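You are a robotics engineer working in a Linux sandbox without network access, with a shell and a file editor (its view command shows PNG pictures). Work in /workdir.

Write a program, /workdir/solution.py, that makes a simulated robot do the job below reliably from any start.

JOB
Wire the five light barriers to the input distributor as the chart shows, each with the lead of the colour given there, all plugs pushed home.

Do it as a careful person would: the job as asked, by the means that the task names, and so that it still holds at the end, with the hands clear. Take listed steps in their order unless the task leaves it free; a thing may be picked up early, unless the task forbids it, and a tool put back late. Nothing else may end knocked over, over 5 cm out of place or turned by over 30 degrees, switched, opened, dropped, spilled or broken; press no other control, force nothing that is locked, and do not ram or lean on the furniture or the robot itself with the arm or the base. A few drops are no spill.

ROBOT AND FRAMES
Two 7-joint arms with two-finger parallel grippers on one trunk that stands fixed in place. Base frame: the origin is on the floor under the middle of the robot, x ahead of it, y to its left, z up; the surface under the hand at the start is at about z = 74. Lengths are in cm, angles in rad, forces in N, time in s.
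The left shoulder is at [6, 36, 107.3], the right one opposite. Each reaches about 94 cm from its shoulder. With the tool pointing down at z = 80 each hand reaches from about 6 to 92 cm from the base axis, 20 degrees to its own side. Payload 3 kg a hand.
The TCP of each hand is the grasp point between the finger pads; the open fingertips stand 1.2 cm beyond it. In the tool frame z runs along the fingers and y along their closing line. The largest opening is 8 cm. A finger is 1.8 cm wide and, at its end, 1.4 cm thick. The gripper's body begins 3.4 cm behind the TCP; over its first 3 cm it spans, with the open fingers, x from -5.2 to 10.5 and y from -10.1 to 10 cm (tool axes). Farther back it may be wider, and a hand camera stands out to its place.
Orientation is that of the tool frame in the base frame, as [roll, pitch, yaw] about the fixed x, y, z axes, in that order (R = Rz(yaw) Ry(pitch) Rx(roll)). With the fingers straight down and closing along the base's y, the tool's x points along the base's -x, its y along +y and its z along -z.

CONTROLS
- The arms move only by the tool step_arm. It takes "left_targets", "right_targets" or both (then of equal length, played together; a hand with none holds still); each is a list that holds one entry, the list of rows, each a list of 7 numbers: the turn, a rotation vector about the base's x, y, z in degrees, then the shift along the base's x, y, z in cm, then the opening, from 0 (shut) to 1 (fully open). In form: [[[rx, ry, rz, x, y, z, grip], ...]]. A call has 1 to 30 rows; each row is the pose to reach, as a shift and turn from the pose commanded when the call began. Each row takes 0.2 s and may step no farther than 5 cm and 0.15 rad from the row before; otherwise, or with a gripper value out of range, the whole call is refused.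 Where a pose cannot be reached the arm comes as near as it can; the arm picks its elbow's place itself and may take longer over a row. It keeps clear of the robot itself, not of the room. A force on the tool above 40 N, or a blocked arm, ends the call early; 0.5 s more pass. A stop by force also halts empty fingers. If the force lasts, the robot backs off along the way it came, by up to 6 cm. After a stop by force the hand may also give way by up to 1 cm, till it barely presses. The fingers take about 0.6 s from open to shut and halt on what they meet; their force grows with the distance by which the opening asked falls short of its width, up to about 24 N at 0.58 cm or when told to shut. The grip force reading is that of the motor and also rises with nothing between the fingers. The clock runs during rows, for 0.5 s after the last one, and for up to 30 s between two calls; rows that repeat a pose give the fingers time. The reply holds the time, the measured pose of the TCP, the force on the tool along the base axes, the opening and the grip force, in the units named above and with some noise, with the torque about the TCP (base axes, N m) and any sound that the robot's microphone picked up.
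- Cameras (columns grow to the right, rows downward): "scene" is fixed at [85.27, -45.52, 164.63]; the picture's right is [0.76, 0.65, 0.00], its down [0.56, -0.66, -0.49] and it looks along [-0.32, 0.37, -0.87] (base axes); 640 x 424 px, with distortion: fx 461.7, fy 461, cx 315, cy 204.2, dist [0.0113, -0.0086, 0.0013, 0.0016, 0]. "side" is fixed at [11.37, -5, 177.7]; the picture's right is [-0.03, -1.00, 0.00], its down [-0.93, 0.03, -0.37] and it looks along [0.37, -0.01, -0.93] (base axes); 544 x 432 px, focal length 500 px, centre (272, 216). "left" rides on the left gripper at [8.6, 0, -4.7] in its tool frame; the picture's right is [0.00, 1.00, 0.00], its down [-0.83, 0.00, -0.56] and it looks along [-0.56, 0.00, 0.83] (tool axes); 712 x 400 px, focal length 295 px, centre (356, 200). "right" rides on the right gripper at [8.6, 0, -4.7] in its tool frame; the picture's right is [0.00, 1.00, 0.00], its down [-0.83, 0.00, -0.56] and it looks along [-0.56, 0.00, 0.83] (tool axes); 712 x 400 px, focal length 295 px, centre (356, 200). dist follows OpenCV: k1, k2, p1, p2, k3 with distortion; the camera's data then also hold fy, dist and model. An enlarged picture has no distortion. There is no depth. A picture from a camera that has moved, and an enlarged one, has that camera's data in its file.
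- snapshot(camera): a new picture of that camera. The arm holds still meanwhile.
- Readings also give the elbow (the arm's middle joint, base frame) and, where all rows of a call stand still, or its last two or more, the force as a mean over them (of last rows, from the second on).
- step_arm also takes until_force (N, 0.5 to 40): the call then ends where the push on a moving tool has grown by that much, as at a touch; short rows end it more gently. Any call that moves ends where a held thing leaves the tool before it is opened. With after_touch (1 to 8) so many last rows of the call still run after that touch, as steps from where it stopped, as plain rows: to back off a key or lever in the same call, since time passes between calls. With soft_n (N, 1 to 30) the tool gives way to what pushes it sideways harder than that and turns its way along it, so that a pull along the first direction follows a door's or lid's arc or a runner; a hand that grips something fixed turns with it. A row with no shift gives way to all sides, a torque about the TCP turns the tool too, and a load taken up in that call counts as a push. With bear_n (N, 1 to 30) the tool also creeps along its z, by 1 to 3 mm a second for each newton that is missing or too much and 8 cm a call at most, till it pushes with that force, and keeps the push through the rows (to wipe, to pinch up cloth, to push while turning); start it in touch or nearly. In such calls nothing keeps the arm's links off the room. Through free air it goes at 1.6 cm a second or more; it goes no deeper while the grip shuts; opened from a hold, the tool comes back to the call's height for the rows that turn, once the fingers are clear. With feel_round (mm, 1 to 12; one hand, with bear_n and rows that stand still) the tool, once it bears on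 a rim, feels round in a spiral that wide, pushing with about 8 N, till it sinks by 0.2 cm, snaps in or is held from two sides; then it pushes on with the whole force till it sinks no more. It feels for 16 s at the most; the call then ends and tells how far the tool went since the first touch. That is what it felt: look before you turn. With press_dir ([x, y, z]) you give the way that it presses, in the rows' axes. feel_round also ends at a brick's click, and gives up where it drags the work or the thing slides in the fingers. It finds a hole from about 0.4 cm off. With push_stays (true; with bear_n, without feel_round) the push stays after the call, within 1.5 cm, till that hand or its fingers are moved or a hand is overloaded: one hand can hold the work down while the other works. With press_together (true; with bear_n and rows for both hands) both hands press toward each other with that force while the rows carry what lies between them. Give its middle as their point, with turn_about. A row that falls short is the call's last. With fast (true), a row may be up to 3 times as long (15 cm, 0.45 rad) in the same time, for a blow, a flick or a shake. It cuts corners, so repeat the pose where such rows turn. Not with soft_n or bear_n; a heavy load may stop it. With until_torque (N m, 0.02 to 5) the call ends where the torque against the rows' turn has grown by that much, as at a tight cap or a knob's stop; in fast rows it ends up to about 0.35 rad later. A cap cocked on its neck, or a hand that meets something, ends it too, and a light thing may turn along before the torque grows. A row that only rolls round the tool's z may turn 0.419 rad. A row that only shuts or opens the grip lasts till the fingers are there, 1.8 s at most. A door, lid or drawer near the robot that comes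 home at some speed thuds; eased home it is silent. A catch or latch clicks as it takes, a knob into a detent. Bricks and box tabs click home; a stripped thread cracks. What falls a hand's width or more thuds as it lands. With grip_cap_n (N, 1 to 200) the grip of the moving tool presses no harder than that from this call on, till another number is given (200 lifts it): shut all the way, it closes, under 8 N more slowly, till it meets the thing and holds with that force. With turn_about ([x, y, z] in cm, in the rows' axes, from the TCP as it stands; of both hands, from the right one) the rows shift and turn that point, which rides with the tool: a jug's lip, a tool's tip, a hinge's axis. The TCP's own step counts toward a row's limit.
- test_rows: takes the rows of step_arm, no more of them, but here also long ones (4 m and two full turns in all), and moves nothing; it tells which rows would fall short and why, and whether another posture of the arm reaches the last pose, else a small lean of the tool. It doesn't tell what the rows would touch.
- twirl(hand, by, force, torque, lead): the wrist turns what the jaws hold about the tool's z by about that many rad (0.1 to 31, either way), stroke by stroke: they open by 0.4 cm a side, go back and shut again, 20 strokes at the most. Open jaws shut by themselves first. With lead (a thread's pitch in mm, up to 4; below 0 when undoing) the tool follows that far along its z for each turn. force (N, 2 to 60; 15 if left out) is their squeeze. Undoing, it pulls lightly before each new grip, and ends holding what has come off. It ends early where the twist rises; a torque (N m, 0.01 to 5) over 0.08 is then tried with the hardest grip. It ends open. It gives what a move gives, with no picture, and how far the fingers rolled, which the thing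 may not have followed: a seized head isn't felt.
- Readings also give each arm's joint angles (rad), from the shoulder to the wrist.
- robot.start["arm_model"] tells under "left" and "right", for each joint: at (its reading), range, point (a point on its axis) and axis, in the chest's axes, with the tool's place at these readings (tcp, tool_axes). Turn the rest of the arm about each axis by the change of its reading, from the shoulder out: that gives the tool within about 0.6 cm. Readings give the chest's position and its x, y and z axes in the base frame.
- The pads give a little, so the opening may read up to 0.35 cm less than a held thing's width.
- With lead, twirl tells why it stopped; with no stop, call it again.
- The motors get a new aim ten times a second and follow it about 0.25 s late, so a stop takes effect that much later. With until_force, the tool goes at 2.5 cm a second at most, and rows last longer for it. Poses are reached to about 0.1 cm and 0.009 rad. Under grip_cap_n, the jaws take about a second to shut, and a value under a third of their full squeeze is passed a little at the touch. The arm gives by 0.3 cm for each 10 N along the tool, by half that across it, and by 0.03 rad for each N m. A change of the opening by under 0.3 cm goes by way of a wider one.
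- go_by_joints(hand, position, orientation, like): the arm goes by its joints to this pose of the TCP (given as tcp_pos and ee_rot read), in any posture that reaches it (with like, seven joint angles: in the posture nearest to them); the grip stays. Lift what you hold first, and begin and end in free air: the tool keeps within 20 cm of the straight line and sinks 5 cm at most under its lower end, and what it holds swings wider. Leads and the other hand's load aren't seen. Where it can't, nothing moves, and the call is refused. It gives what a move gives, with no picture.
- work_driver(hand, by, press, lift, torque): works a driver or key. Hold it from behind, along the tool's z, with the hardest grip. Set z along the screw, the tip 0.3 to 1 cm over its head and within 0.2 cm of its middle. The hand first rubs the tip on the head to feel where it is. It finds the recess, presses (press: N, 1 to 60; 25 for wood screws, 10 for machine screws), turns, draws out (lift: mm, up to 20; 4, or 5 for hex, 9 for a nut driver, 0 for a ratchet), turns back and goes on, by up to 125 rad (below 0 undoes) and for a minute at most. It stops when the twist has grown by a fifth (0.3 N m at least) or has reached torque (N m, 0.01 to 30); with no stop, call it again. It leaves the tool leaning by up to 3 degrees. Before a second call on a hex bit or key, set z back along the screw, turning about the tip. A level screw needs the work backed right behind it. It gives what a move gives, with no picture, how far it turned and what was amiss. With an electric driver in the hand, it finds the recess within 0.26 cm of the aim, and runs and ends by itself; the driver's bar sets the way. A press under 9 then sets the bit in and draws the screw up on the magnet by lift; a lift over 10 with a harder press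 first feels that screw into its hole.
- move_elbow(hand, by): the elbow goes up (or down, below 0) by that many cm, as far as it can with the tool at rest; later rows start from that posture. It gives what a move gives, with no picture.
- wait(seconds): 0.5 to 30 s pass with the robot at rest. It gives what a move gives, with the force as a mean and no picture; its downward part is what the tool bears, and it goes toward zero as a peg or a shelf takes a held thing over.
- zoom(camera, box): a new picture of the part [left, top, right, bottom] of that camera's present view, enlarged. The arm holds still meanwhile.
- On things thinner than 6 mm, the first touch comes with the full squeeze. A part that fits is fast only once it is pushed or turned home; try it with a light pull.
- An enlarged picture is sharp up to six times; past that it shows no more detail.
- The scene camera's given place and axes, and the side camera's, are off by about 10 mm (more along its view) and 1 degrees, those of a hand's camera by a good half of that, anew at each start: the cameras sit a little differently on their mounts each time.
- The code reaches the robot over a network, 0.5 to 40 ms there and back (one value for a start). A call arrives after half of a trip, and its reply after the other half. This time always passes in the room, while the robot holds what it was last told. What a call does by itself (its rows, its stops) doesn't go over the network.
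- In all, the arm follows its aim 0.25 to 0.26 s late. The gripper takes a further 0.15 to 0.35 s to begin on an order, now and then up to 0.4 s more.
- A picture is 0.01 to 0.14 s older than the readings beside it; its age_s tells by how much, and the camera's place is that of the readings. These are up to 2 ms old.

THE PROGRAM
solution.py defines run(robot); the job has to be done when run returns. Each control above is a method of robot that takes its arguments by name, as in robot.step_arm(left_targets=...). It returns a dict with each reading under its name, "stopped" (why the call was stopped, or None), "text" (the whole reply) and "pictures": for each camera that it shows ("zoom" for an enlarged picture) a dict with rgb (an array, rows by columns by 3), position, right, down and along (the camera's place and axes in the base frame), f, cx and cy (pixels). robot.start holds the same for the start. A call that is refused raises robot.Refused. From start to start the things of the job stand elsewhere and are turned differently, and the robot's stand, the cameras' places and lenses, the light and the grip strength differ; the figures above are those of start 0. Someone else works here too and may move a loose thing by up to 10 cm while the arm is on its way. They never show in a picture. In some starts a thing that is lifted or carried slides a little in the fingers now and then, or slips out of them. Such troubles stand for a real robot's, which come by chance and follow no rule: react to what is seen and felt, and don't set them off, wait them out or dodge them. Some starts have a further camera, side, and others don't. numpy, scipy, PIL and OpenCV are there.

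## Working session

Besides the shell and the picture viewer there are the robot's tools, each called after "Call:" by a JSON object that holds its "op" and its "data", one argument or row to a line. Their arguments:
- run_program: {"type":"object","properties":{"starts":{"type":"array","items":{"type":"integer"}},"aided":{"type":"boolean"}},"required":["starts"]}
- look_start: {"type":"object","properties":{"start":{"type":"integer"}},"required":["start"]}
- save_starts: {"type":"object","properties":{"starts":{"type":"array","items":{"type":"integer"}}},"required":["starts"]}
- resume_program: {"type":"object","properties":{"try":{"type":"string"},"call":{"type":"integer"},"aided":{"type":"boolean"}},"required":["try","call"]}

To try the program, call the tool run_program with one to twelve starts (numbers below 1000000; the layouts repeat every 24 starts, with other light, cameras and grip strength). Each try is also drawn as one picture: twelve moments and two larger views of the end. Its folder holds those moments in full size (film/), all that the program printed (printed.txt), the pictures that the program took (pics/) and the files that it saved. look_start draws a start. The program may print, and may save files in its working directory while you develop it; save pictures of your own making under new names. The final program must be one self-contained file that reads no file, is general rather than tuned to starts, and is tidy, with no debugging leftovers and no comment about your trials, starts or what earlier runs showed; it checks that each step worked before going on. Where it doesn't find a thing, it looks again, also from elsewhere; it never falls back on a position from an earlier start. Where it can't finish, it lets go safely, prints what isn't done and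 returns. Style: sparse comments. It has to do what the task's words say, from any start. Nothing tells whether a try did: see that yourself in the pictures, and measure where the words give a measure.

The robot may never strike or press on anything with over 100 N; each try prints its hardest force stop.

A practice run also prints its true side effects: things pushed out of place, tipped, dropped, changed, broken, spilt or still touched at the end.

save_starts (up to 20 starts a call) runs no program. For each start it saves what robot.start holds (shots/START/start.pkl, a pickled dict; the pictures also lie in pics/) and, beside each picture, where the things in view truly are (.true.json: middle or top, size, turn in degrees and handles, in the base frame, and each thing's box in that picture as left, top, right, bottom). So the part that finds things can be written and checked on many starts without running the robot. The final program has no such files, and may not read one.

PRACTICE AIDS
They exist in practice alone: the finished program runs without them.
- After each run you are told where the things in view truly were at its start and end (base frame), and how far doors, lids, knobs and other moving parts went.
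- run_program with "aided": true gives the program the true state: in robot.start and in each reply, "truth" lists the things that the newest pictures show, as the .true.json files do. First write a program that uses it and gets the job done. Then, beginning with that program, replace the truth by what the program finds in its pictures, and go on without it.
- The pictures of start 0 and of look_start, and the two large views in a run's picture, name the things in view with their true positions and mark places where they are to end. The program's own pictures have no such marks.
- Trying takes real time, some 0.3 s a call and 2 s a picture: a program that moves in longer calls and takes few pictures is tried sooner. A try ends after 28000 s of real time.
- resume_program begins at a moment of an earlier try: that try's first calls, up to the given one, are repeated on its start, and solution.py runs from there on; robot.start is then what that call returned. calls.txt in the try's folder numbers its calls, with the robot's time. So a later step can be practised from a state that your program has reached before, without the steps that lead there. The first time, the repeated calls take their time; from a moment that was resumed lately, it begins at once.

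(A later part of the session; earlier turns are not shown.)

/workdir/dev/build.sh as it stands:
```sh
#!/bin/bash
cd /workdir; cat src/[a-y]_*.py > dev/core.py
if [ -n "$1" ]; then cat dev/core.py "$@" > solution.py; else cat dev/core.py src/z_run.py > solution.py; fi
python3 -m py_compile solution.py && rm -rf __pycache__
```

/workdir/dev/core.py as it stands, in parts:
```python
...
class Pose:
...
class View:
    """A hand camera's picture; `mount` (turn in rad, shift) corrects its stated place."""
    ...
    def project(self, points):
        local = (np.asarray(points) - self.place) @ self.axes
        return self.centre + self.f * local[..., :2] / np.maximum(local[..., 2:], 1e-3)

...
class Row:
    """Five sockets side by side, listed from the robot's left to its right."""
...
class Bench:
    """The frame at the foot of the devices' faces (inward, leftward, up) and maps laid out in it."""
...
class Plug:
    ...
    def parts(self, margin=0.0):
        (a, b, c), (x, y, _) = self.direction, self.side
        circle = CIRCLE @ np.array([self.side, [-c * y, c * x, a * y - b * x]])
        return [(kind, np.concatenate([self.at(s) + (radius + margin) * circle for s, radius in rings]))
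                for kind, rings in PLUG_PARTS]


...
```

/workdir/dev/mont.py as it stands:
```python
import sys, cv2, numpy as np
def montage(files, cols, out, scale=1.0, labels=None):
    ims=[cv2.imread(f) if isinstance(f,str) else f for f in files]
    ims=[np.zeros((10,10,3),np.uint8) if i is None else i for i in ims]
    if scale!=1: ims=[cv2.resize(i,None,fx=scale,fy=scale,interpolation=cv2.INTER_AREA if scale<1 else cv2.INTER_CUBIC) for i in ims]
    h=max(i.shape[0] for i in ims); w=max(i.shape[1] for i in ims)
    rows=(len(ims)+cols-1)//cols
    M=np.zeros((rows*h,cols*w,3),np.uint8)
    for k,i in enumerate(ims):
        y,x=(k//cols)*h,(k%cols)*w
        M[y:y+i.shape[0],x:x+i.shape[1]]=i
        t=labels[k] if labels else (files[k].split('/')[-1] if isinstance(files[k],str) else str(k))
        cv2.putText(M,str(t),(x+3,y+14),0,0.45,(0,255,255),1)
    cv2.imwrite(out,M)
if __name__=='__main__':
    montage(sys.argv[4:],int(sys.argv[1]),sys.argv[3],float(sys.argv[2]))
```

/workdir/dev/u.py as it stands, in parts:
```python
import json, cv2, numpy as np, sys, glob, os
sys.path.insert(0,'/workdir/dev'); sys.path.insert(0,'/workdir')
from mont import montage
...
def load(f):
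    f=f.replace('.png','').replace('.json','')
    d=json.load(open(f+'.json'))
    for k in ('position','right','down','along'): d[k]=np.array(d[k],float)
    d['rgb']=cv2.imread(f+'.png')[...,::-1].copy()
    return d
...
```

```bash
cd /workdir; ls -la --time-style=full-iso runs/012_start0 | head -12; cut -c1-220 runs/012_start0/printed.txt | head -150
```

```text
total 1836
drwxr-xr-x  4 agent agent    4096 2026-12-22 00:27:08.088622955 +0000 .
drwxr-xr-x 42 agent agent    4096 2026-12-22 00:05:15.064379742 +0000 ..
-rw-r--r--  1 agent agent    7104 1970-01-01 00:00:00.000000000 +0000 calls.txt
drwxr-xr-x  2 agent agent    4096 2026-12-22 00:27:07.992622951 +0000 film
-rw-r--r--  1 agent agent 1658186 1970-01-01 00:00:00.000000000 +0000 film.png
-rw-r--r--  1 agent agent     406 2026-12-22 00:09:44.548800962 +0000 held082.pkl
-rw-r--r--  1 agent agent     405 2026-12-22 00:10:56.985159350 +0000 held101.pkl
-rw-r--r--  1 agent agent     405 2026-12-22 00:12:09.752475081 +0000 held121.pkl
-rw-r--r--  1 agent agent     403 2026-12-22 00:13:21.979853481 +0000 held144.pkl
-rw-r--r--  1 agent agent     402 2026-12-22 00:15:56.951936044 +0000 held183.pkl
-rw-r--r--  1 agent agent     402 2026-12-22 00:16:50.703152339 +0000 held191.pkl
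SURVEY after #27 t=23 bla(-11,-30,-81|0.75) bla(-19,23,98|0.71) blu(-25,-37,-89|0.83) blu(-25,17,90|0.79) gre(-6,17,87|0.78) gre(-2,-36,-89|0.77) red(-2,-17,-93|0.82) red(-2,36,90|0.74) yel(-17,-24,-88|0.84) yel(-16,29,9
STEP 1.1 green/right/lay  (-1.6 -36.2 0.8) s3.5 k0 p0 r0 d0.55 c0.1 tow (-19.1 -12.4 36.0)>(-27.0 -30.0 36.0) rest (-13.0 1.3 0.8)
   lower #36 left 0.05
   lower #44 left -0.03
SURVEY after #46 t=56 bla(-11,-30,-80|0.75) bla(-19,23,99|0.71) blu(-25,17,89|0.81) blu(-25,-37,-89|0.81) gre(-13,3,37|0.83) gre(-21,-33,-52|0.80) red(-2,-17,-93|0.80) red(-2,36,89|0.74) yel(-17,-24,-86|0.85) yel(-16,29,
STEP 1.3 red/left/lay  (-2.3 36.1 0.8) s3.5 k180 p0 r0 d0.55 c0.6 tow (-17.8 11.0 36.0)>(-27.0 28.0 36.0) rest (-10.6 -2.1 0.8)
   lower #56 left -0.01
   lower #66 left 0.03
SURVEY after #68 t=93 bla(-11,-30,-81|0.76) bla(-19,23,99|0.66) blu(-25,-37,-90|0.83) blu(-25,17,90|0.82) gre(-13,3,38|0.84) gre(-20,-33,-52|0.81) red(-24,31,58|0.84) red(-10,-1,-31|0.80) yel(-17,-24,-87|0.84) yel(-16,29
STEP 12.6 yellow/right/seat X2 (-16.7 -24.1 0.8) s3.7 k0 p0 r0 d0.55 c0.0
   lower #78 left 0.02
   held #82 w1.38 tip -4.12 0.84 pitch 0.9 (expected -3.70 0.55 0.0)
   #85 r ['until_force'] [61.3, -14.2, 78.84] [0.1, 0.6, 1.1] 1.38 in row 8 (right hand): the force on the tool changed by as muc []
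   #86 r ['bear_n', 'feel_round', 'press_dir'] [62.39, -14.19, 78.91] [-1.4, 0.7, 0.3] 1.38 in row 4 (right hand): it sank and bears again, or is held fro ['the right tool went since the first touch: [0.61, 0.03, 0.05]',
   push True off [0.18 0.05 0.06] w 1.38
SURVEY after #88 t=126 bla(-11,-30,-80|0.75) bla(-19,23,99|0.71) blu(-25,-37,-89|0.82) blu(-25,17,90|0.81) gre(-13,2,29|0.84) gre(-20,-33,-52|0.81) red(-25,31,57|0.82) red(-10,-2,-21|0.78) yel(-15,28,101|0.84) 
STEP 14.4 yellow/left/seat B1 (-15.4 27.9 0.8) s3.7 k-10 p0 r0 d0.55 c0.4
   #96 l ['until_force'] [49.68, 22.95, 75.22] [0.8, 0.2, -0.3] 2.8 in row 6 (left hand): the force on the tool changed by as much []
   lower #97 left 0.06
   held #101 w1.40 tip -3.81 0.80 pitch 0.5 (expected -3.70 0.55 0.0)
   #103 l ['until_force'] [61.29, 18.95, 78.9] [0.2, -0.5, -0.7] 1.4 in row 8 (left hand): the force on the tool changed by as much []
   #104 l ['bear_n', 'feel_round', 'press_dir'] [62.61, 18.99, 78.79] [-1.4, 0.7, -1.2] 1.4 in row 4 (left hand): it sank and bears again, or is held from ['the left tool went since the first touch: [1.29, 0.02, -0.16]',
   push True off [ 0.25 -0.02 -0.17] w 1.4
SURVEY after #106 t=159 bla(-11,-30,-80|0.75) bla(-19,23,99|0.66) blu(-25,17,90|0.82) blu(-25,-37,-90|0.81) gre(-13,2,29|0.84) gre(-21,-33,-51|0.81) red(-25,31,56|0.82) red(-10,-2,-21|0.78) 
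STEP 14.1 black/right/seat X3 (-11.2 -30.2 0.8) s3.7 k0 p0 r0 d0.55 c0.0
   lower #117 left 0.05
   held #121 w1.37 tip -3.92 0.75 pitch 2.8 (expected -3.70 0.55 0.0)
   #126 r ['until_force'] [61.33, -18.38, 78.69] [0.9, -0.3, -1.5] 1.37 in row 8 (right hand): the force on the tool changed by as muc []
   #127 r ['bear_n', 'feel_round', 'press_dir'] [62.28, -18.39, 78.71] [1.2, -0.5, -0.4] 1.37 in row 4 (right hand): it sank and bears again, or is held fro ['the right tool went since the first touch: [0.61, -0.01, 0.03
   push True off [-0.13  0.03  0.07] w 1.37
SURVEY after #129 t=194 bla(-19,21,106|0.66) blu(-25,17,90|0.82) blu(-25,-37,-89|0.82) gre(-13,2,29|0.83) gre(-20,-33,-51|0.80) red(-25,31,56|0.83) red(-10,-2,-22|0.79) 
STEP 14.0 red/right/seat X5 (-9.9 -1.8 0.8) s3.7 k0 p0 r0 d0.55 c0.0
   lower #140 left -0.08
   held #144 w1.35 tip -4.33 0.89 pitch 3.0 (expected -3.70 0.55 0.0)
   #149 r ['until_force'] [61.23, -26.85, 78.62] [-0.6, 0.2, 0.1] 1.35 in row 9 (right hand): the force on the tool changed by as muc []
   #150 r ['bear_n', 'feel_round', 'press_dir'] [62.4, -26.79, 78.61] [-0.4, 0.5, -0.4] 1.36 in row 4 (right hand): it sank and bears again, or is held fro ['the right tool went since the first touch: [0.6, 0.01, 0.0]', 
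   push True off [ 0.39  0.01 -0.12] w 1.36
SURVEY after #152 t=226 bla(-19,21,108|0.65) blu(-25,17,89|0.86) blu(-24,-37,-90|0.83) gre(-13,2,25|0.82) gre(-21,-33,-51|0.80) red(-26,21,89|0.83) 
STEP 11.9 red/left/lay  (-26.2 20.5 0.8) s1.9 k180 p0 r0 d0.55 c1.8
   #163 l ['until_force'] [38.88, 17.3, 75.22] [-0.6, -0.4, 1.0] 2.37 in row 6 (left hand): the force on the tool changed by as much []
   lower #164 left 0.02
   lower #169 left 0.05
SURVEY after #171 t=253 bla(-19,21,107|0.66) blu(-25,-37,-89|0.83) blu(-25,17,89|0.82) gre(-13,2,25|0.82) gre(-21,-33,-51|0.80) red(-20,13,60|0.81) 
STEP 12.6 red/left/seat B4 (-20.4 12.8 0.8) s3.7 k0 p0 r0 d0.55 c0.0
   lower #179 left 0.03
   held #183 w1.37 tip -3.63 1.06 pitch 8.2 (expected -3.70 0.55 0.0)
   #187 l ['until_force'] [61.09, 3.97, 78.76] [-0.8, 0.5, 0.4] 1.37 in row 7 (left hand): the force on the tool changed by as much []
   #188 l ['bear_n', 'feel_round', 'press_dir'] [61.8, 3.97, 78.39] [0.1, -0.9, -1.2] 1.37 in row 4 (left hand): it sank and bears again, or is held from ['the left tool went since the first touch: [0.68, -0.03, -0.35]']
   push False off [-0.59 -0.11 -0.33] w 1.37
   held #191 w1.37 tip -3.72 0.62 pitch -0.7 (expected -3.63 1.06 8.2)
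   #196 l ['until_force'] [61.22, 4.13, 78.82] [-1.2, -0.8, 0.6] 1.37 in row 7 (left hand): the force on the tool changed by as much []
   #197 l ['bear_n', 'feel_round', 'press_dir'] [62.48, 3.96, 78.84] [-0.7, 0.1, 0.1] 1.37 in row 4 (left hand): it sank and bears again, or is held from ['the left tool went since the first touch: [0.67, -0.07, 0.05]', 
   push True off [ 0.05 -0.12 -0.02] w 1.37
SURVEY after #199 t=306 bla(-19,21,107|0.65) blu(-24,-37,-90|0.83) blu(-25,17,90|0.82) gre(-21,-33,-51|0.81) gre(-13,2,25|0.79) 
STEP 14.3 green/left/seat B2 (-12.7 2.2 0.8) s3.7 k0 p0 r0 d0.95 c1.4
   #207 l ['until_force'] [52.4, -2.63, 75.74] [-0.1, 0.1, 1.8] 2.4 in row 6 (left hand): the force on the tool changed by as much []
   lower #208 left 0.00
   held #212 w1.37 tip -3.87 1.45 pitch 3.7 (expected -3.70 0.95 0.0)
   #217 l ['until_force'] [61.18, 14.05, 79.31] [-1.0, -0.2, 0.4] 1.37 in row 8 (left hand): the force on the tool changed by as much []
   #218 l ['bear_n', 'feel_round', 'press_dir'] [62.48, 14.0, 79.16] [-0.7, -0.5, 0.4] 1.37 in row 4 (left hand): it sank and bears again, or is held from ['the left tool went since the first touch: [1.3, -0.02, -0.13]',
   push True off [ 0.27 -0.04 -0.24] w 1.37
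SURVEY after #220 t=338 bla(-19,22,110|0.68) blu(-25,17,90|0.83) blu(-24,-37,-92|0.83) gre(-20,-27,-96|0.81) 
STEP 13.9 blue/right/seat X1 (-24.4 -36.8 0.8) s3.7 k0 p0 r0 d0.55 c0.0
   lower #229 left -0.03
   held #233 w1.37 tip -4.42 0.74 pitch -0.8 (expected -3.70 0.55 0.0)
   #238 r ['until_force'] [61.08, -10.05, 78.77] [-0.5, 0.2, -0.5] 1.36 in row 8 (right hand): the force on the tool changed by as muc []
   #239 r ['bear_n', 'feel_round', 'press_dir'] [62.25, -9.97, 78.72] [-2.0, 0.0, -1.1] 1.36 in row 4 (right hand): it sank and bears again, or is held fro ['the right tool went since the first touch: [0.57, 0.04, -0.03]
   push True off [ 0.32  0.08 -0.15] w 1.36
SURVEY after #241 t=372 bla(-19,22,109|0.65) blu(-26,19,60|0.83) gre(-21,-27,-96|0.82) 
STEP 13.5 blue/left/seat B3 (-26.3 19.4 0.8) s3.7 k0 p0 r0 d0.55 c0.0
   lower #250 left 0.08
   held #254 w1.38 tip -3.59 1.09 pitch 9.2 (expected -3.70 0.55 0.0)
   #257 l ['until_force'] [60.95, 9.09, 78.69] [-0.6, 0.3, -0.6] 1.38 in row 6 (left hand): the force on the tool changed by as much []
   #258 l ['bear_n', 'feel_round', 'press_dir'] [61.65, 9.02, 78.23] [-2.6, -0.4, -0.7] 1.38 in row 4 (left hand): it sank and bears again, or is held from ['the left tool went since the first touch: [0.68, -0.04, -0.43]
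   push False off [-0.78 -0.04 -0.47] w 1.38
   held #261 w1.38 tip -3.76 0.73 pitch 2.1 (expected -3.59 1.09 9.2)
   #264 l ['until_force'] [61.06, 9.09, 78.75] [-0.6, -0.6, 0.5] 1.38 in row 7 (left hand): the force on the tool changed by as much []
   #265 l ['bear_n', 'feel_round', 'press_dir'] [62.29, 9.01, 78.68] [-1.0, -0.3, 0.0] 1.38 in row 4 (left hand): it sank and bears again, or is held from ['the left tool went since the first touch: [0.62, -0.02, 0.0]', 
   push True off [-0.08 -0.05 -0.11] w 1.38
SURVEY after #267 t=417 bla(-19,22,110|0.65) gre(-20,-27,-95|0.82) 
STEP 14.6 green/right/seat X4 (-20.5 -26.6 0.8) s3.7 k0 p0 r0 d0.55 c0.0
   #277 r ['until_force'] [44.65, -30.86, 75.21] [-0.7, -0.3, -0.1] 2.4 in row 6 (right hand): the force on the tool passed its limit  []
   lower #278 left 0.04
   held #282 w1.39 tip -3.98 0.76 pitch 1.7 (expected -3.70 0.55 0.0)
   #287 r ['until_force'] [61.11, -22.6, 78.62] [0.2, 0.8, -0.4] 1.39 in row 7 (right hand): the force on the tool changed by as muc []
   #288 r ['bear_n', 'feel_round', 'press_dir'] [62.22, -22.58, 78.71] [-0.5, 0.0, 0.1] 1.39 in row 4 (right hand): it sank and bears again, or is held fro ['the right tool went since the first touch: [0.61, 0.02, 0.06]'
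   push True off [-0.15  0.03 -0.  ] w 1.39
SURVEY after #290 t=451 bla(-19,22,110|0.65) 
STEP 13.1 black/left/seat B5 (-19.2 21.7 0.8) s3.7 k-20 p0 r0 d0.55 c1.2
   lower #301 left -0.09
   held #305 w1.38 tip -3.81 0.62 pitch 1.9 (expected -3.70 0.55 0.0)
   #310 l ['until_force'] [61.11, -0.9, 78.74] [-1.5, -0.6, -0.4] 1.38 in row 6 (left hand): the force on the tool changed by as much []
   #311 l ['bear_n', 'feel_round', 'press_dir'] [62.41, -1.01, 78.64] [-0.7, -0.4, -0.4] 1.38 in row 4 (left hand): it sank and bears again, or is held from ['the left tool went since the first touch: [1.28, -0.06, -0.09
   push True off [ 0.11 -0.12 -0.05] w 1.38
INSPECT #316 B1 -0.02/0.55 B2 0.14/0.58 B3 0.03/0.40 B4 0.12/0.58 B5 -1.12/0.22 X2 -0.12/0.63 X4 0.05/0.76 X1 -0.03/0.72 X5 -0.07/0.75 X3 0.08/-0.04
SURVEY after #316 t=486 bla(-2,-17,0|0.50) 
STEP 5.1 black/left/cable  (-22.2 -13.0 0.2) s0.0 k0 p0 r0 d1.03 c0.2 tow (-10.5 -5.5 4.0)>(-24.0 12.0 4.0) rest (-13.9 -1.1 0.8)
   lower #325 left 0.11
   #329 l ['until_force'] [51.42, -6.32, 78.01] [0.8, -2.6, 0.2] 0.33 in row 4 (left hand): the force on the tool changed by as much []
Trying again: stopped in row 4 (left hand): the force on the tool changed by as much as was asked; the commanded pose now lies on the row's line, as far along as the tool got.
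   lower #333 left 0.18
SURVEY after #336 t=526  MISSING ['black']
Stopped: no plug can be reached.
Not done: black lead to X3
```

```bash
cd /workdir; sed -n 25,45p src/c_reading.py; grep -n "passed its limit" runs/012_start*/printed.txt | cut -c1-200; grep -h "held #" runs/012_start1/printed.txt runs/012_start17/printed.txt runs/012_start15/printed.txt | head -70; grep -c "not seen well" runs/012_start*/printed.txt
```

```text
    hue, saturation = hue_and_saturation(ratio)
    shares = {}
    for colour, tint in TINTS.items():
        own_hue, own_saturation = hue_and_saturation(tint)
        shares[colour] = (np.clip(1.6 * saturation / own_saturation - 0.3, 0, 1)
                          * np.clip((32 - np.abs(wrap(hue - own_hue))) / 14, 0, 1))
    shares['black'] = np.clip((0.86 - ratio.max(axis=-1)) / 0.32, 0, 1) * (1 - np.max(list(shares.values()), axis=0))
    return shares


def trimmed(ink):
    rows, columns = np.nonzero(ink)
    return ink[rows.min():rows.max() + 1, columns.min():columns.max() + 1]


def digit_scores(text):
    """How well the digit of a two-character mask, such as B3, matches each of 1 to 5."""
    def standard(ink):
        shape = cv2.GaussianBlur(cv2.resize(trimmed(ink).astype(np.float32), (20, 28)), (0, 0), 1.2)
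        return unit((shape - shape.mean()).ravel() + 1e-6)

runs/012_start0/printed.txt:82:   #277 r ['until_force'] [44.65, -30.86, 75.21] [-0.7, -0.3, -0.1] 2.4 in row 6 (right hand): the force on the tool passed its limit  []
runs/012_start17/printed.txt:222:   #794 l ['until_force'] [58.18, 27.51, 75.27] [0.9, 0.2, 0.2] 2.44 in row 6 (left hand): the force on the tool passed its limit a []
   held #63 w1.35 tip -4.04 0.72 pitch -1.8 (expected -3.70 0.55 0.0)
   held #86 w1.34 tip -3.90 0.64 pitch 0.3 (expected -3.70 0.55 0.0)
   held #128 w1.35 tip -3.52 0.92 pitch 5.8 (expected -3.70 0.55 0.0)
   held #137 w1.34 tip -3.56 0.89 pitch 3.9 (expected -3.52 0.92 5.8)
   held #160 w1.32 tip -4.42 1.12 pitch -1.6 (expected -3.70 0.95 0.0)
   held #183 w1.34 tip -3.57 0.74 pitch 0.6 (expected -3.70 0.55 0.0)
   held #203 w1.35 tip -3.04 1.08 pitch 9.8 (expected -3.00 0.55 0.0)
   held #212 w1.35 tip -3.13 1.11 pitch 9.0 (expected -3.04 1.08 9.8)
   held #221 w1.35 tip -3.18 1.11 pitch 9.0 (expected -3.13 1.11 9.0)
   held #249 w1.37 tip -4.29 1.38 pitch 8.6 (expected -3.65 1.33 9.0)
   held #271 w1.37 tip -3.58 1.01 pitch 6.6 (expected -3.70 0.55 0.0)
   held #280 w1.37 tip -3.77 0.77 pitch 2.3 (expected -3.58 1.01 6.6)
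   held #303 w1.37 tip -3.98 0.67 pitch 0.2 (expected -3.70 0.55 0.0)
   held #324 w1.35 tip -3.95 0.67 pitch 0.5 (expected -3.70 0.55 0.0)
   held #394 w1.33 tip -3.67 0.61 pitch 2.1 (expected -3.70 0.55 0.0)
   held #42 w1.33 tip -3.89 0.94 pitch 1.6 (expected -3.70 0.55 0.0)
   held #61 w1.36 tip -3.70 1.04 pitch 5.7 (expected -3.70 0.55 0.0)
   held #67 w1.36 tip -4.04 0.99 pitch 1.3 (expected -3.70 1.04 5.7)
   held #90 w1.36 tip -3.97 0.80 pitch 1.0 (expected -3.70 0.55 0.0)
   held #109 w1.36 tip -4.02 0.82 pitch -1.5 (expected -3.70 0.55 0.0)
   held #126 w1.35 tip -3.36 0.94 pitch -1.6 (expected -3.00 0.95 0.0)
   held #147 w1.36 tip -4.12 -0.40 pitch -14.8 (expected -3.70 0.55 0.0)
   held #169 w1.35 tip -3.88 0.72 pitch 1.1 (expected -3.70 0.55 0.0)
   held #187 w1.35 tip -3.76 1.26 pitch 8.3 (expected -3.70 0.55 0.0)
   held #196 w1.35 tip -3.84 1.23 pitch 7.2 (expected -3.76 1.26 8.3)
   held #205 w1.35 tip -4.02 1.25 pitch 4.2 (expected -3.84 1.23 7.2)
   held #228 w1.35 tip -3.96 0.71 pitch -1.0 (expected -3.70 0.55 0.0)
   held #249 w1.37 tip -3.89 0.74 pitch 1.3 (expected -3.70 0.55 0.0)
   held #258 w1.37 tip -3.87 0.61 pitch -1.5 (expected -3.89 0.74 1.3)
   held #279 w1.35 tip -4.13 -0.45 pitch -14.9 (expected -3.70 0.55 0.0)
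   held #299 w1.33 tip -3.79 -0.61 pitch -16.8 (expected -3.70 0.55 0.0)
   held #368 w1.34 tip -3.25 -0.71 pitch -16.9 (expected -3.70 0.55 0.0)
   held #630 w1.33 tip -3.05 -0.77 pitch -17.2 (expected -3.70 0.55 0.0)
   held #105 w1.37 tip -4.14 1.37 pitch 6.6 (expected -3.70 0.95 0.0)
   held #126 w1.38 tip -3.91 0.66 pitch 0.7 (expected -3.70 0.55 0.0)
   held #147 w1.38 tip -3.89 0.78 pitch 3.1 (expected -3.70 0.55 0.0)
   held #168 w1.34 tip -3.10 1.73 pitch 17.0 (expected -3.65 1.33 9.0)
   held #175 w1.34 tip -3.34 1.83 pitch 16.1 (expected -3.10 1.73 17.0)
   held #182 w1.34 tip -3.59 1.90 pitch 15.1 (expected -3.34 1.83 16.1)
   held #204 w1.38 tip -4.50 0.86 pitch 0.7 (expected -3.70 0.55 0.0)
   held #225 w1.38 tip -4.12 1.41 pitch 7.5 (expected -3.70 0.95 0.0)
   held #243 w1.38 tip -3.60 0.99 pitch 8.0 (expected -3.70 0.55 0.0)
   held #251 w1.39 tip -3.71 1.01 pitch 7.6 (expected -3.60 0.99 8.0)
   held #258 w1.39 tip -3.77 1.07 pitch 7.6 (expected -3.71 1.01 7.6)
   held #277 w1.40 tip -3.95 0.74 pitch 2.8 (expected -3.70 0.55 0.0)
   held #298 w1.39 tip -3.83 1.52 pitch 9.1 (expected -3.56 1.77 16.0)
   held #363 w1.37 tip -3.71 1.61 pitch 11.8 (expected -3.56 1.77 16.0)
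   held #384 w1.36 tip -2.90 2.21 pitch 24.3 (expected -3.56 1.77 16.0)
   held #408 w1.37 tip -4.08 1.06 pitch 2.1 (expected -3.70 0.95 0.0)
   held #451 w1.36 tip -3.34 1.11 pitch 6.0 (expected -3.56 1.77 16.0)
   held #471 w1.38 tip -2.57 1.13 pitch 9.9 (expected -3.56 1.77 16.0)
   held #495 w1.38 tip -2.83 1.08 pitch 8.8 (expected -3.56 1.77 16.0)
   held #513 w1.38 tip -3.04 1.06 pitch 7.1 (expected -3.56 1.77 16.0)
   held #535 w1.37 tip -3.14 1.21 pitch 9.1 (expected -3.56 1.77 16.0)
   held #559 w1.38 tip -2.65 1.04 pitch 10.2 (expected -3.56 1.77 16.0)
   held #600 w1.36 tip -2.73 1.02 pitch 9.3 (expected -3.56 1.77 16.0)
   held #620 w1.38 tip -2.69 1.17 pitch 10.7 (expected -3.56 1.77 16.0)
   held #658 w1.37 tip -3.06 1.12 pitch 7.7 (expected -3.56 1.77 16.0)
   held #679 w1.37 tip -2.26 1.35 pitch 15.7 (expected -3.56 1.77 16.0)
   held #699 w1.39 tip -2.96 1.11 pitch 8.7 (expected -3.56 1.77 16.0)
   held #739 w1.39 tip -2.80 1.37 pitch 12.2 (expected -3.56 1.77 16.0)
   held #859 w1.36 tip -2.79 1.28 pitch 11.4 (expected -3.56 1.77 16.0)
   held #902 w1.39 tip -3.12 1.12 pitch 8.1 (expected -3.56 1.77 16.0)
   held #922 w1.38 tip -2.56 1.52 pitch 14.4 (expected -3.56 1.77 16.0)
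   held #962 w1.37 tip -2.69 1.08 pitch 10.6 (expected -3.56 1.77 16.0)
runs/012_start0/printed.txt:0
runs/012_start1/printed.txt:3
runs/012_start15/printed.txt:14
runs/012_start17/printed.txt:31
```

```bash
cd /workdir; cat > dev/t7.py <<'EOF'
import sys; sys.path.insert(0,'/workdir/dev')
from u import *
import core
def held_cases(runs):
    out=[]
    for r in runs:
        states=sorted(glob.glob(r+'/state*.pkl'))
        if not states: continue
        st=pickle.load(open(states[0],'rb'))
        bench=core.Bench({h:core.Row(*v) for h,v in st['rows'].items()})
        for f in sorted(glob.glob(r+'/held*.pkl')):
            h=pickle.load(open(f,'rb')); n=int(os.path.basename(f)[4:-4])
            pic=glob.glob(r+'/pics/%03d_%s.png'%(n,h['hand']))
            if not pic: continue
            h['view']=core.View(load(pic[0]),np.array(st['mounts'][h['hand']])); h['bench']=bench; h['name']=r.split('start')[1]+'#%d'%n
            h['pose']=core.Pose(h['place'],*h['angles'])
            out.append(h)
    return out
def crop(h,plugs=(),sc=3):
    v=h['view']; im=cv2.resize(v.rgb[...,::-1],None,fx=sc,fy=sc,interpolation=cv2.INTER_CUBIC)
    for p,col in plugs:
        for k,pts in p.parts():
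            hull=cv2.convexHull((((v.project(pts)+0.5)*sc-0.5)*16).astype(np.int32)); cv2.polylines(im,[hull],True,col,1,cv2.LINE_AA,4)
    im=im[130*sc:400*sc,306*sc:406*sc].copy()
    cv2.putText(im,h['name'],(4,20),0,0.6,(255,0,255),2)
    return im
if __name__=='__main__':
    cases=held_cases(sorted(glob.glob('/workdir/runs/012_start*')))
    want=sys.argv[1:]
    ims=[crop(h,sc=2) for h in cases if h['name'] in want]
    cv2.imwrite('/workdir/view/m.png',np.hstack(ims))
    print([ (h['name'],h['colour'][:3]) for h in cases])
EOF
dev/build.sh dev/dbg.py; python3 dev/t7.py 0#82 0#121 0#183 0#191 0#254 0#261 0#305
```

```text
[('0#183', 'red'), ('1#137', 'red'), ('1#221', 'gre'), ('15#429', 'bla'), ('15#535', 'bla'), ('15#816', 'bla'), ('15#962', 'bla'), ('15#982', 'bla'), ('17#187', 'gre'), ('17#228', 'yel'), ('17#249', 'yel'), ('17#457', 'bla'), ('17#587', 'bla'), ('17#610', 'bla'), ('17#822', 'bla')]
```

```bash
cd /workdir; for s in 0 1 15 17; do ls runs/012_start$s/pics | grep png | tr '\n' ' '; echo; done; python3 dev/t7.py 0#183 1#137 1#221 15#429 15#535 17#187 17#228 17#457
```

```text
000_left.png 000_right.png 000_scene.png 000_side.png 002_left.png 003_right.png 005_left.png 006_right.png 009_left.png 010_right.png 012_left.png 013_right.png 016_left.png 017_right.png 019_left.png 020_right.png 022_left.png 024_right.png 025_zoom.png 026_zoom.png 028_left.png 029_right.png 030_zoom.png 033_left.png 034_right.png 038_right.png 057_left.png 058_right.png 062_left.png 085_left.png 086_right.png 090_right.png 099_right.png 109_left.png 110_right.png 114_left.png 122_left.png 131_left.png 132_right.png 136_right.png 146_right.png 157_left.png 158_right.png 162_right.png 172_right.png 183_left.png 184_right.png 187_left.png 204_left.png 205_right.png 208_left.png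 215_left.png 224_left.png 235_left.png 236_right.png 239_left.png 247_left.png 258_left.png 259_right.png 262_right.png 270_right.png 280_left.png 281_right.png 285_left.png 292_left.png 300_left.png 308_left.png 309_right.png 313_right.png 322_right.png 333_left.png 334_right.png 337_left.png 346_left.png 357_left.png 358_right.png 360_left.png 361_right.png 381_left.png 382_right.png 384_left.png 385_right.png 388_left.png 389_right.png 
000_left.png 000_right.png 000_scene.png 000_side.png 002_left.png 003_right.png 005_left.png 006_right.png 009_left.png 010_right.png 012_left.png 013_right.png 015_left.png 016_right.png 019_left.png 020_right.png 022_left.png 023_right.png 024_zoom.png 025_zoom.png 028_left.png 029_right.png 030_zoom.png 032_left.png 033_right.png 037_left.png 060_left.png 061_right.png 065_right.png 073_right.png 085_left.png 087_right.png 091_left.png 102_left.png 114_left.png 115_right.png 119_right.png 126_right.png 136_left.png 137_right.png 141_right.png 151_right.png 161_right.png 172_left.png 173_right.png 177_left.png 186_left.png 198_left.png 199_right.png 202_right.png 212_right.png 221_left.png 222_right.png 225_left.png 234_left.png 244_left.png 254_left.png 274_left.png 275_right.png 278_left.png 285_left.png 295_left.png 296_right.png 300_left.png 308_left.png 318_left.png 328_left.png 329_right.png 333_right.png 342_right.png 353_left.png 354_right.png 357_left.png 364_left.png 375_left.png 376_right.png 379_right.png 387_right.png 398_left.png 399_right.png 402_right.png 412_right.png 423_left.png 424_right.png 427_right.png 438_right.png 448_left.png 449_right.png 451_left.png 452_right.png 
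000_left.png 000_right.png 000_scene.png 000_side.png 002_left.png 003_right.png 005_left.png 006_right.png 009_left.png 010_right.png 012_left.png 013_right.png 016_left.png 017_right.png 019_left.png 020_right.png 023_left.png 024_right.png 025_zoom.png 026_zoom.png 028_left.png 029_right.png 030_zoom.png 033_left.png 034_right.png 038_left.png 059_left.png 060_right.png 064_right.png 085_left.png 086_right.png 091_left.png 1002_left.png 1012_left.png 1013_right.png 1016_left.png 1023_left.png 1032_left.png 1033_right.png 1036_left.png 1044_left.png 111_left.png 112_right.png 116_right.png 125_right.png 137_left.png 138_right.png 141_left.png 149_left.png 159_left.png 160_right.png 163_right.png 173_right.png 183_left.png 184_right.png 187_left.png 197_left.png 205_left.png 213_left.png 224_left.png 225_right.png 228_right.png 237_right.png 246_left.png 247_right.png 250_left.png 260_left.png 269_left.png 270_right.png 273_right.png 279_right.png 288_right.png 296_right.png 304_left.png 305_right.png 308_left.png 316_left.png 325_left.png 326_right.png 329_left.png 339_left.png 350_left.png 351_right.png 355_right.png 362_right.png 371_left.png 372_right.png 376_right.png 384_right.png 393_left.png 394_right.png 398_left.png 407_left.png 415_left.png 416_right.png 420_left.png 429_left.png 441_left.png 442_right.png 446_right.png 454_right.png 463_left.png 464_right.png 467_left.png 476_left.png 485_left.png 486_right.png 489_left.png 499_left.png 507_left.png 508_right.png 511_left.png 519_left.png 531_left.png 532_right.png 535_left.png 544_left.png 553_left.png 554_right.png 557_left.png 563_left.png 573_left.png 574_right.png 577_left.png 586_left.png 597_left.png 598_right.png 601_left.png 610_left.png 621_left.png 622_right.png 625_left.png 632_left.png 641_left.png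 642_right.png 645_left.png 653_left.png 663_left.png 664_right.png 667_left.png 673_left.png 681_left.png 682_right.png 686_left.png 692_left.png 701_left.png 702_right.png 705_left.png 712_left.png 721_left.png 722_right.png 725_left.png 734_left.png 744_left.png 745_right.png 748_left.png 754_left.png 763_left.png 764_right.png 767_left.png 776_left.png 784_left.png 785_right.png 788_left.png 795_left.png 806_left.png 807_right.png 810_left.png 816_left.png 825_left.png 826_right.png 829_left.png 836_left.png 846_left.png 847_right.png 850_left.png 856_left.png 864_left.png 865_right.png 868_left.png 874_left.png 886_left.png 887_right.png 891_left.png 897_left.png 908_left.png 909_right.png 912_left.png 918_left.png 928_left.png 929_right.png 932_left.png 942_left.png 951_left.png 952_right.png 955_left.png 962_left.png 972_left.png 973_right.png 976_left.png 982_left.png 992_left.png 993_right.png 996_left.png 
000_left.png 000_right.png 000_scene.png 000_side.png 002_left.png 003_right.png 005_left.png 006_right.png 009_left.png 010_right.png 012_left.png 013_right.png 016_left.png 017_right.png 019_left.png 020_right.png 022_left.png 023_right.png 024_zoom.png 026_zoom.png 028_left.png 029_right.png 030_zoom.png 032_left.png 033_right.png 038_left.png 049_left.png 059_left.png 060_right.png 064_right.png 072_right.png 080_right.png 092_left.png 093_right.png 097_left.png 1000_left.png 1008_left.png 1019_left.png 1020_right.png 1023_left.png 1030_left.png 1041_left.png 1042_right.png 1045_left.png 1052_left.png 1061_left.png 1062_right.png 1065_left.png 1072_left.png 107_left.png 117_left.png 118_right.png 122_right.png 130_right.png 138_left.png 139_right.png 143_left.png 150_left.png 159_left.png 160_right.png 164_left.png 174_left.png 186_left.png 187_right.png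 190_right.png 198_right.png 206_left.png 207_right.png 210_right.png 218_right.png 228_right.png 238_right.png 249_left.png 250_right.png 254_right.png 263_right.png 272_left.png 273_right.png 276_left.png 286_left.png 295_left.png 306_left.png 307_right.png 310_left.png 318_left.png 327_left.png 328_right.png 332_left.png 339_left.png 351_left.png 352_right.png 355_left.png 363_left.png 373_left.png 374_right.png 377_left.png 386_left.png 399_left.png 400_right.png 403_left.png 411_left.png 420_left.png 421_right.png 424_left.png 432_left.png 444_left.png 445_right.png 448_left.png 457_left.png 469_left.png 470_right.png 473_left.png 481_left.png 493_left.png 494_right.png 497_left.png 504_left.png 515_left.png 516_right.png 520_left.png 527_left.png 537_left.png 538_right.png 541_left.png 552_left.png 563_left.png 564_right.png 567_left.png 574_left.png 583_left.png 584_right.png 587_left.png 596_left.png 605_left.png 606_right.png 610_left.png 617_left.png 627_left.png 628_right.png 631_left.png 638_left.png 649_left.png 650_right.png 653_left.png 662_left.png 672_left.png 673_right.png 677_left.png 683_left.png 691_left.png 692_right.png 695_left.png 701_left.png 711_left.png 712_right.png 715_left.png 724_left.png 735_left.png 736_right.png 739_left.png 747_left.png 758_left.png 759_right.png 762_left.png 769_left.png 778_left.png 779_right.png 782_left.png 789_left.png 801_left.png 802_right.png 805_left.png 812_left.png 822_left.png 823_right.png 826_left.png 833_left.png 843_left.png 844_right.png 847_left.png 856_left.png 867_left.png 868_right.png 871_left.png 879_left.png 889_left.png 890_right.png 893_left.png 899_left.png 908_left.png 909_right.png 912_left.png 918_left.png 928_left.png 929_right.png 932_left.png 940_left.png 951_left.png 952_right.png 955_left.png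 964_left.png 973_left.png 974_right.png 977_left.png 985_left.png 996_left.png 997_right.png 
[('0#183', 'red'), ('1#137', 'red'), ('1#221', 'gre'), ('15#429', 'bla'), ('15#535', 'bla'), ('15#816', 'bla'), ('15#962', 'bla'), ('15#982', 'bla'), ('17#187', 'gre'), ('17#228', 'yel'), ('17#249', 'yel'), ('17#457', 'bla'), ('17#587', 'bla'), ('17#610', 'bla'), ('17#822', 'bla')]
```

View /workdir/view/m.png

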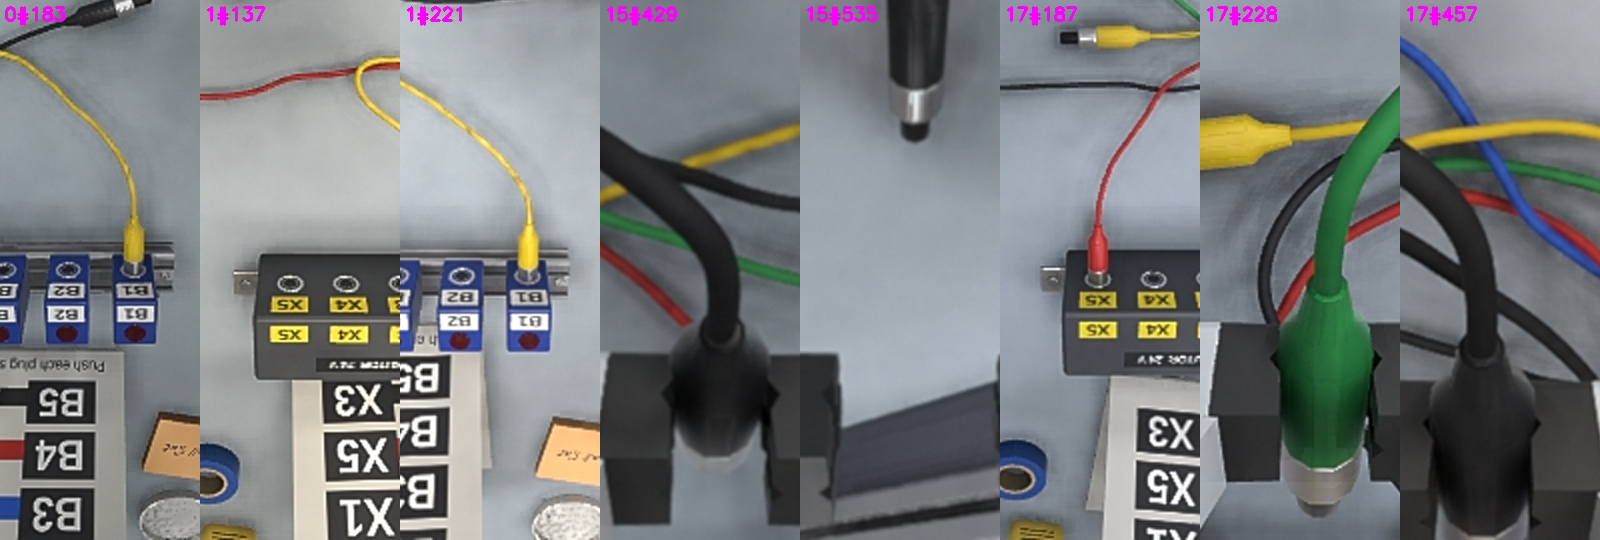

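```bash
cd /workdir; head -30 runs/012_start0/calls.txt; python3 - <<'EOF'
import re
s=open('/workdir/dev/t7.py').read()
s=s.replace("""            pic=glob.glob(r+'/pics/%03d_%s.png'%(n,h['hand']))
            if not pic: continue
""","""            P=core.Pose(h['place'],*h['angles']); cam=P.place+P.axes@core.CAMERA_PLACE
            c=[(int(os.path.basename(j).split('_')[0]),j) for j in js if j.endswith(h['hand']+'.json') and np.linalg.norm(js[j]-cam)<1.5]
            c=[x for x in sorted(c) if x[0]>last and x[0]>=n]
            if not c: continue
            last=c[0][0]; pic=[c[0][1]]
""").replace("""        for f in sorted(glob.glob(r+'/held*.pkl')):""","""        js={j:np.array(json.load(open(j))['position']) for j in glob.glob(r+'/pics/*.json')}; last=0
        for f in sorted(glob.glob(r+'/held*.pkl'),key=lambda f:int(os.path.basename(f)[4:-4])):""")
s=s.replace("im=im[130*sc:400*sc","im=im[230*sc:400*sc")
open('/workdir/dev/t7.py','w').write(s)
EOF
python3 dev/t7.py 0#82 0#121 0#183 0#191 0#254 0#261 0#305
```

```text
1 2.0 s step_arm
2 2.0 s snapshot
3 2.1 s snapshot
4 4.2 s step_arm
5 4.3 s snapshot
6 4.3 s snapshot
7 6.7 s step_arm
8 6.7 s snapshot
9 6.8 s snapshot
10 9.2 s step_arm
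11 9.3 s snapshot
12 9.3 s snapshot
13 11.9 s step_arm
14 12.0 s snapshot
15 12.0 s snapshot
16 14.5 s step_arm
17 14.6 s snapshot
18 14.6 s snapshot
19 17.0 s step_arm
20 17.0 s snapshot
21 17.1 s snapshot
22 17.8 s zoom
23 17.9 s zoom
24 20.5 s step_arm
25 20.5 s snapshot
26 20.6 s snapshot
27 20.7 s zoom
28 22.7 s step_arm
29 22.7 s snapshot
30 22.8 s snapshot
[('0#82', 'yel'), ('0#101', 'yel'), ('0#121', 'bla'), ('0#144', 'red'), ('0#183', 'red'), ('0#191', 'red'), ('0#212', 'gre'), ('0#233', 'blu'), ('0#254', 'blu'), ('0#261', 'blu'), ('0#282', 'gre'), ('0#305', 'bla'), ('1#63', 'yel'), ('1#86', 'red'), ('1#106', 'bla'), ('1#128', 'red'), ('1#137', 'red'), ('1#160', 'yel'), ('1#183', 'gre'), ('1#203', 'gre'), ('1#212', 'gre'), ('1#221', 'gre'), ('1#249', 'bla'), ('1#271', 'blu'), ('1#280', 'blu'), ('1#303', 'blu'), ('1#324', 'gre'), ('1#345', 'bla'), ('1#369', 'bla'), ('1#394', 'bla'), ('15#105', 'yel'), ('15#126', 'yel'), ('15#147', 'red'), ('15#168', 'red'), ('15#175', 'red'), ('15#182', 'red'), ('15#204', 'gre'), ('15#225', 'gre'), ('15#243', 'blu'), ('15#251', 'blu'), ('15#258', 'blu'), ('15#277', 'blu'), ('15#298', 'bla'), ('15#320', 'bla'), ('15#341', 'bla'), ('15#363', 'bla'), ('15#384', 'bla'), ('15#408', 'bla'), ('15#429', 'bla'), ('15#451', 'bla'), ('15#471', 'bla'), ('15#495', 'bla'), ('15#513', 'bla'), ('15#535', 'bla'), ('15#559', 'bla'), ('15#580', 'bla'), ('15#600', 'bla'), ('15#620', 'bla'), ('15#638', 'bla'), ('15#658', 'bla'), ('15#679', 'bla'), ('15#699', 'bla'), ('15#720', 'bla'), ('15#739', 'bla'), ('15#759', 'bla'), ('15#779', 'bla'), ('15#798', 'bla'), ('15#816', 'bla'), ('15#838', 'bla'), ('15#859', 'bla'), ('15#882', 'bla'), ('15#902', 'bla'), ('15#922', 'bla'), ('15#941', 'bla'), ('15#962', 'bla'), ('15#982', 'bla'), ('17#42', 'gre'), ('17#61',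 'blu'), ('17#67', 'blu'), ('17#90', 'blu'), ('17#109', 'red'), ('17#126', 'red'), ('17#147', 'bla'), ('17#169', 'bla'), ('17#187', 'gre'), ('17#196', 'gre'), ('17#205', 'gre'), ('17#228', 'yel'), ('17#249', 'yel'), ('17#258', 'yel'), ('17#279', 'bla'), ('17#299', 'bla'), ('17#322', 'bla'), ('17#344', 'bla'), ('17#368', 'bla'), ('17#388', 'bla'), ('17#412', 'bla'), ('17#435', 'bla'), ('17#457', 'bla'), ('17#479', 'bla'), ('17#503', 'bla'), ('17#525', 'bla'), ('17#546', 'bla'), ('17#566', 'bla'), ('17#587', 'bla'), ('17#610', 'bla'), ('17#630', 'bla'), ('17#648', 'bla'), ('17#670', 'bla'), ('17#693', 'bla'), ('17#714', 'bla'), ('17#734', 'bla'), ('17#756', 'bla'), ('17#777', 'bla'), ('17#799', 'bla'), ('17#822', 'bla'), ('17#841', 'bla'), ('17#860', 'bla'), ('17#881', 'bla'), ('17#905', 'bla'), ('17#925', 'bla'), ('17#948', 'bla'), ('17#970', 'bla'), ('17#991', 'bla'), ('17#1011', 'bla')]
```

View /workdir/view/m.png

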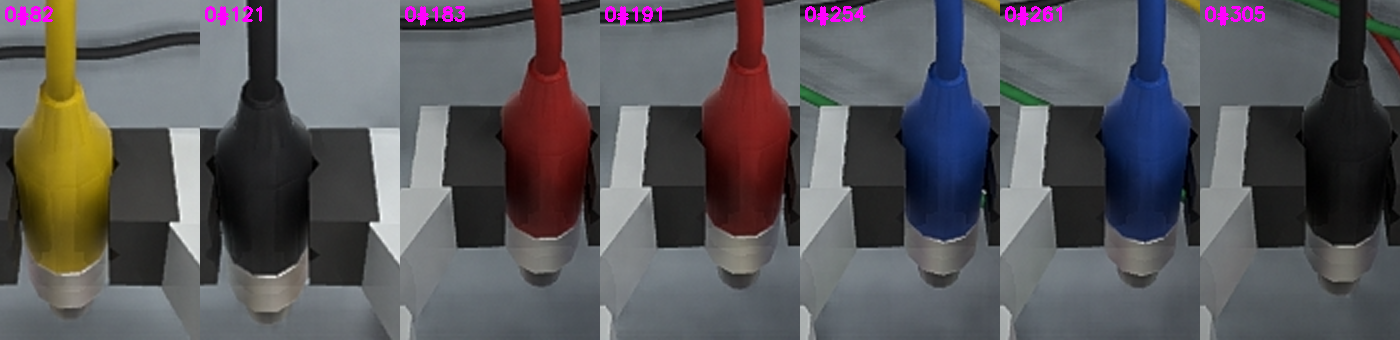

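```bash
cd /workdir; cat > dev/t8.py <<'EOF'
from t7 import *
cases={h['name']:h for h in held_cases(sorted(glob.glob('/workdir/runs/012_start*')))}
ims=[]
for n in sys.argv[1:]:
    h=cases[n]; P=h['pose']
    g=core.Plug(h['colour'],P.place+P.axes@h['tip'],P.axes@h['direction'])
    ims.append(crop(h,[(g,(255,0,255))],sc=2))
while len(ims)%8: ims.append(ims[0]*0)
cv2.imwrite('/workdir/view/m.png',np.vstack([np.hstack(ims[i:i+8]) for i in range(0,len(ims),8)]))
EOF
cd dev; python3 t8.py 17#147 17#169 17#279 17#299 17#322 17#368 17#187 17#61 15#168 15#298 15#320 15#363 15#384 15#471 15#243 15#204 1#106 1#128 1#203 1#249 1#345 1#369 0#144 0#233
```

```text
(no output)
```

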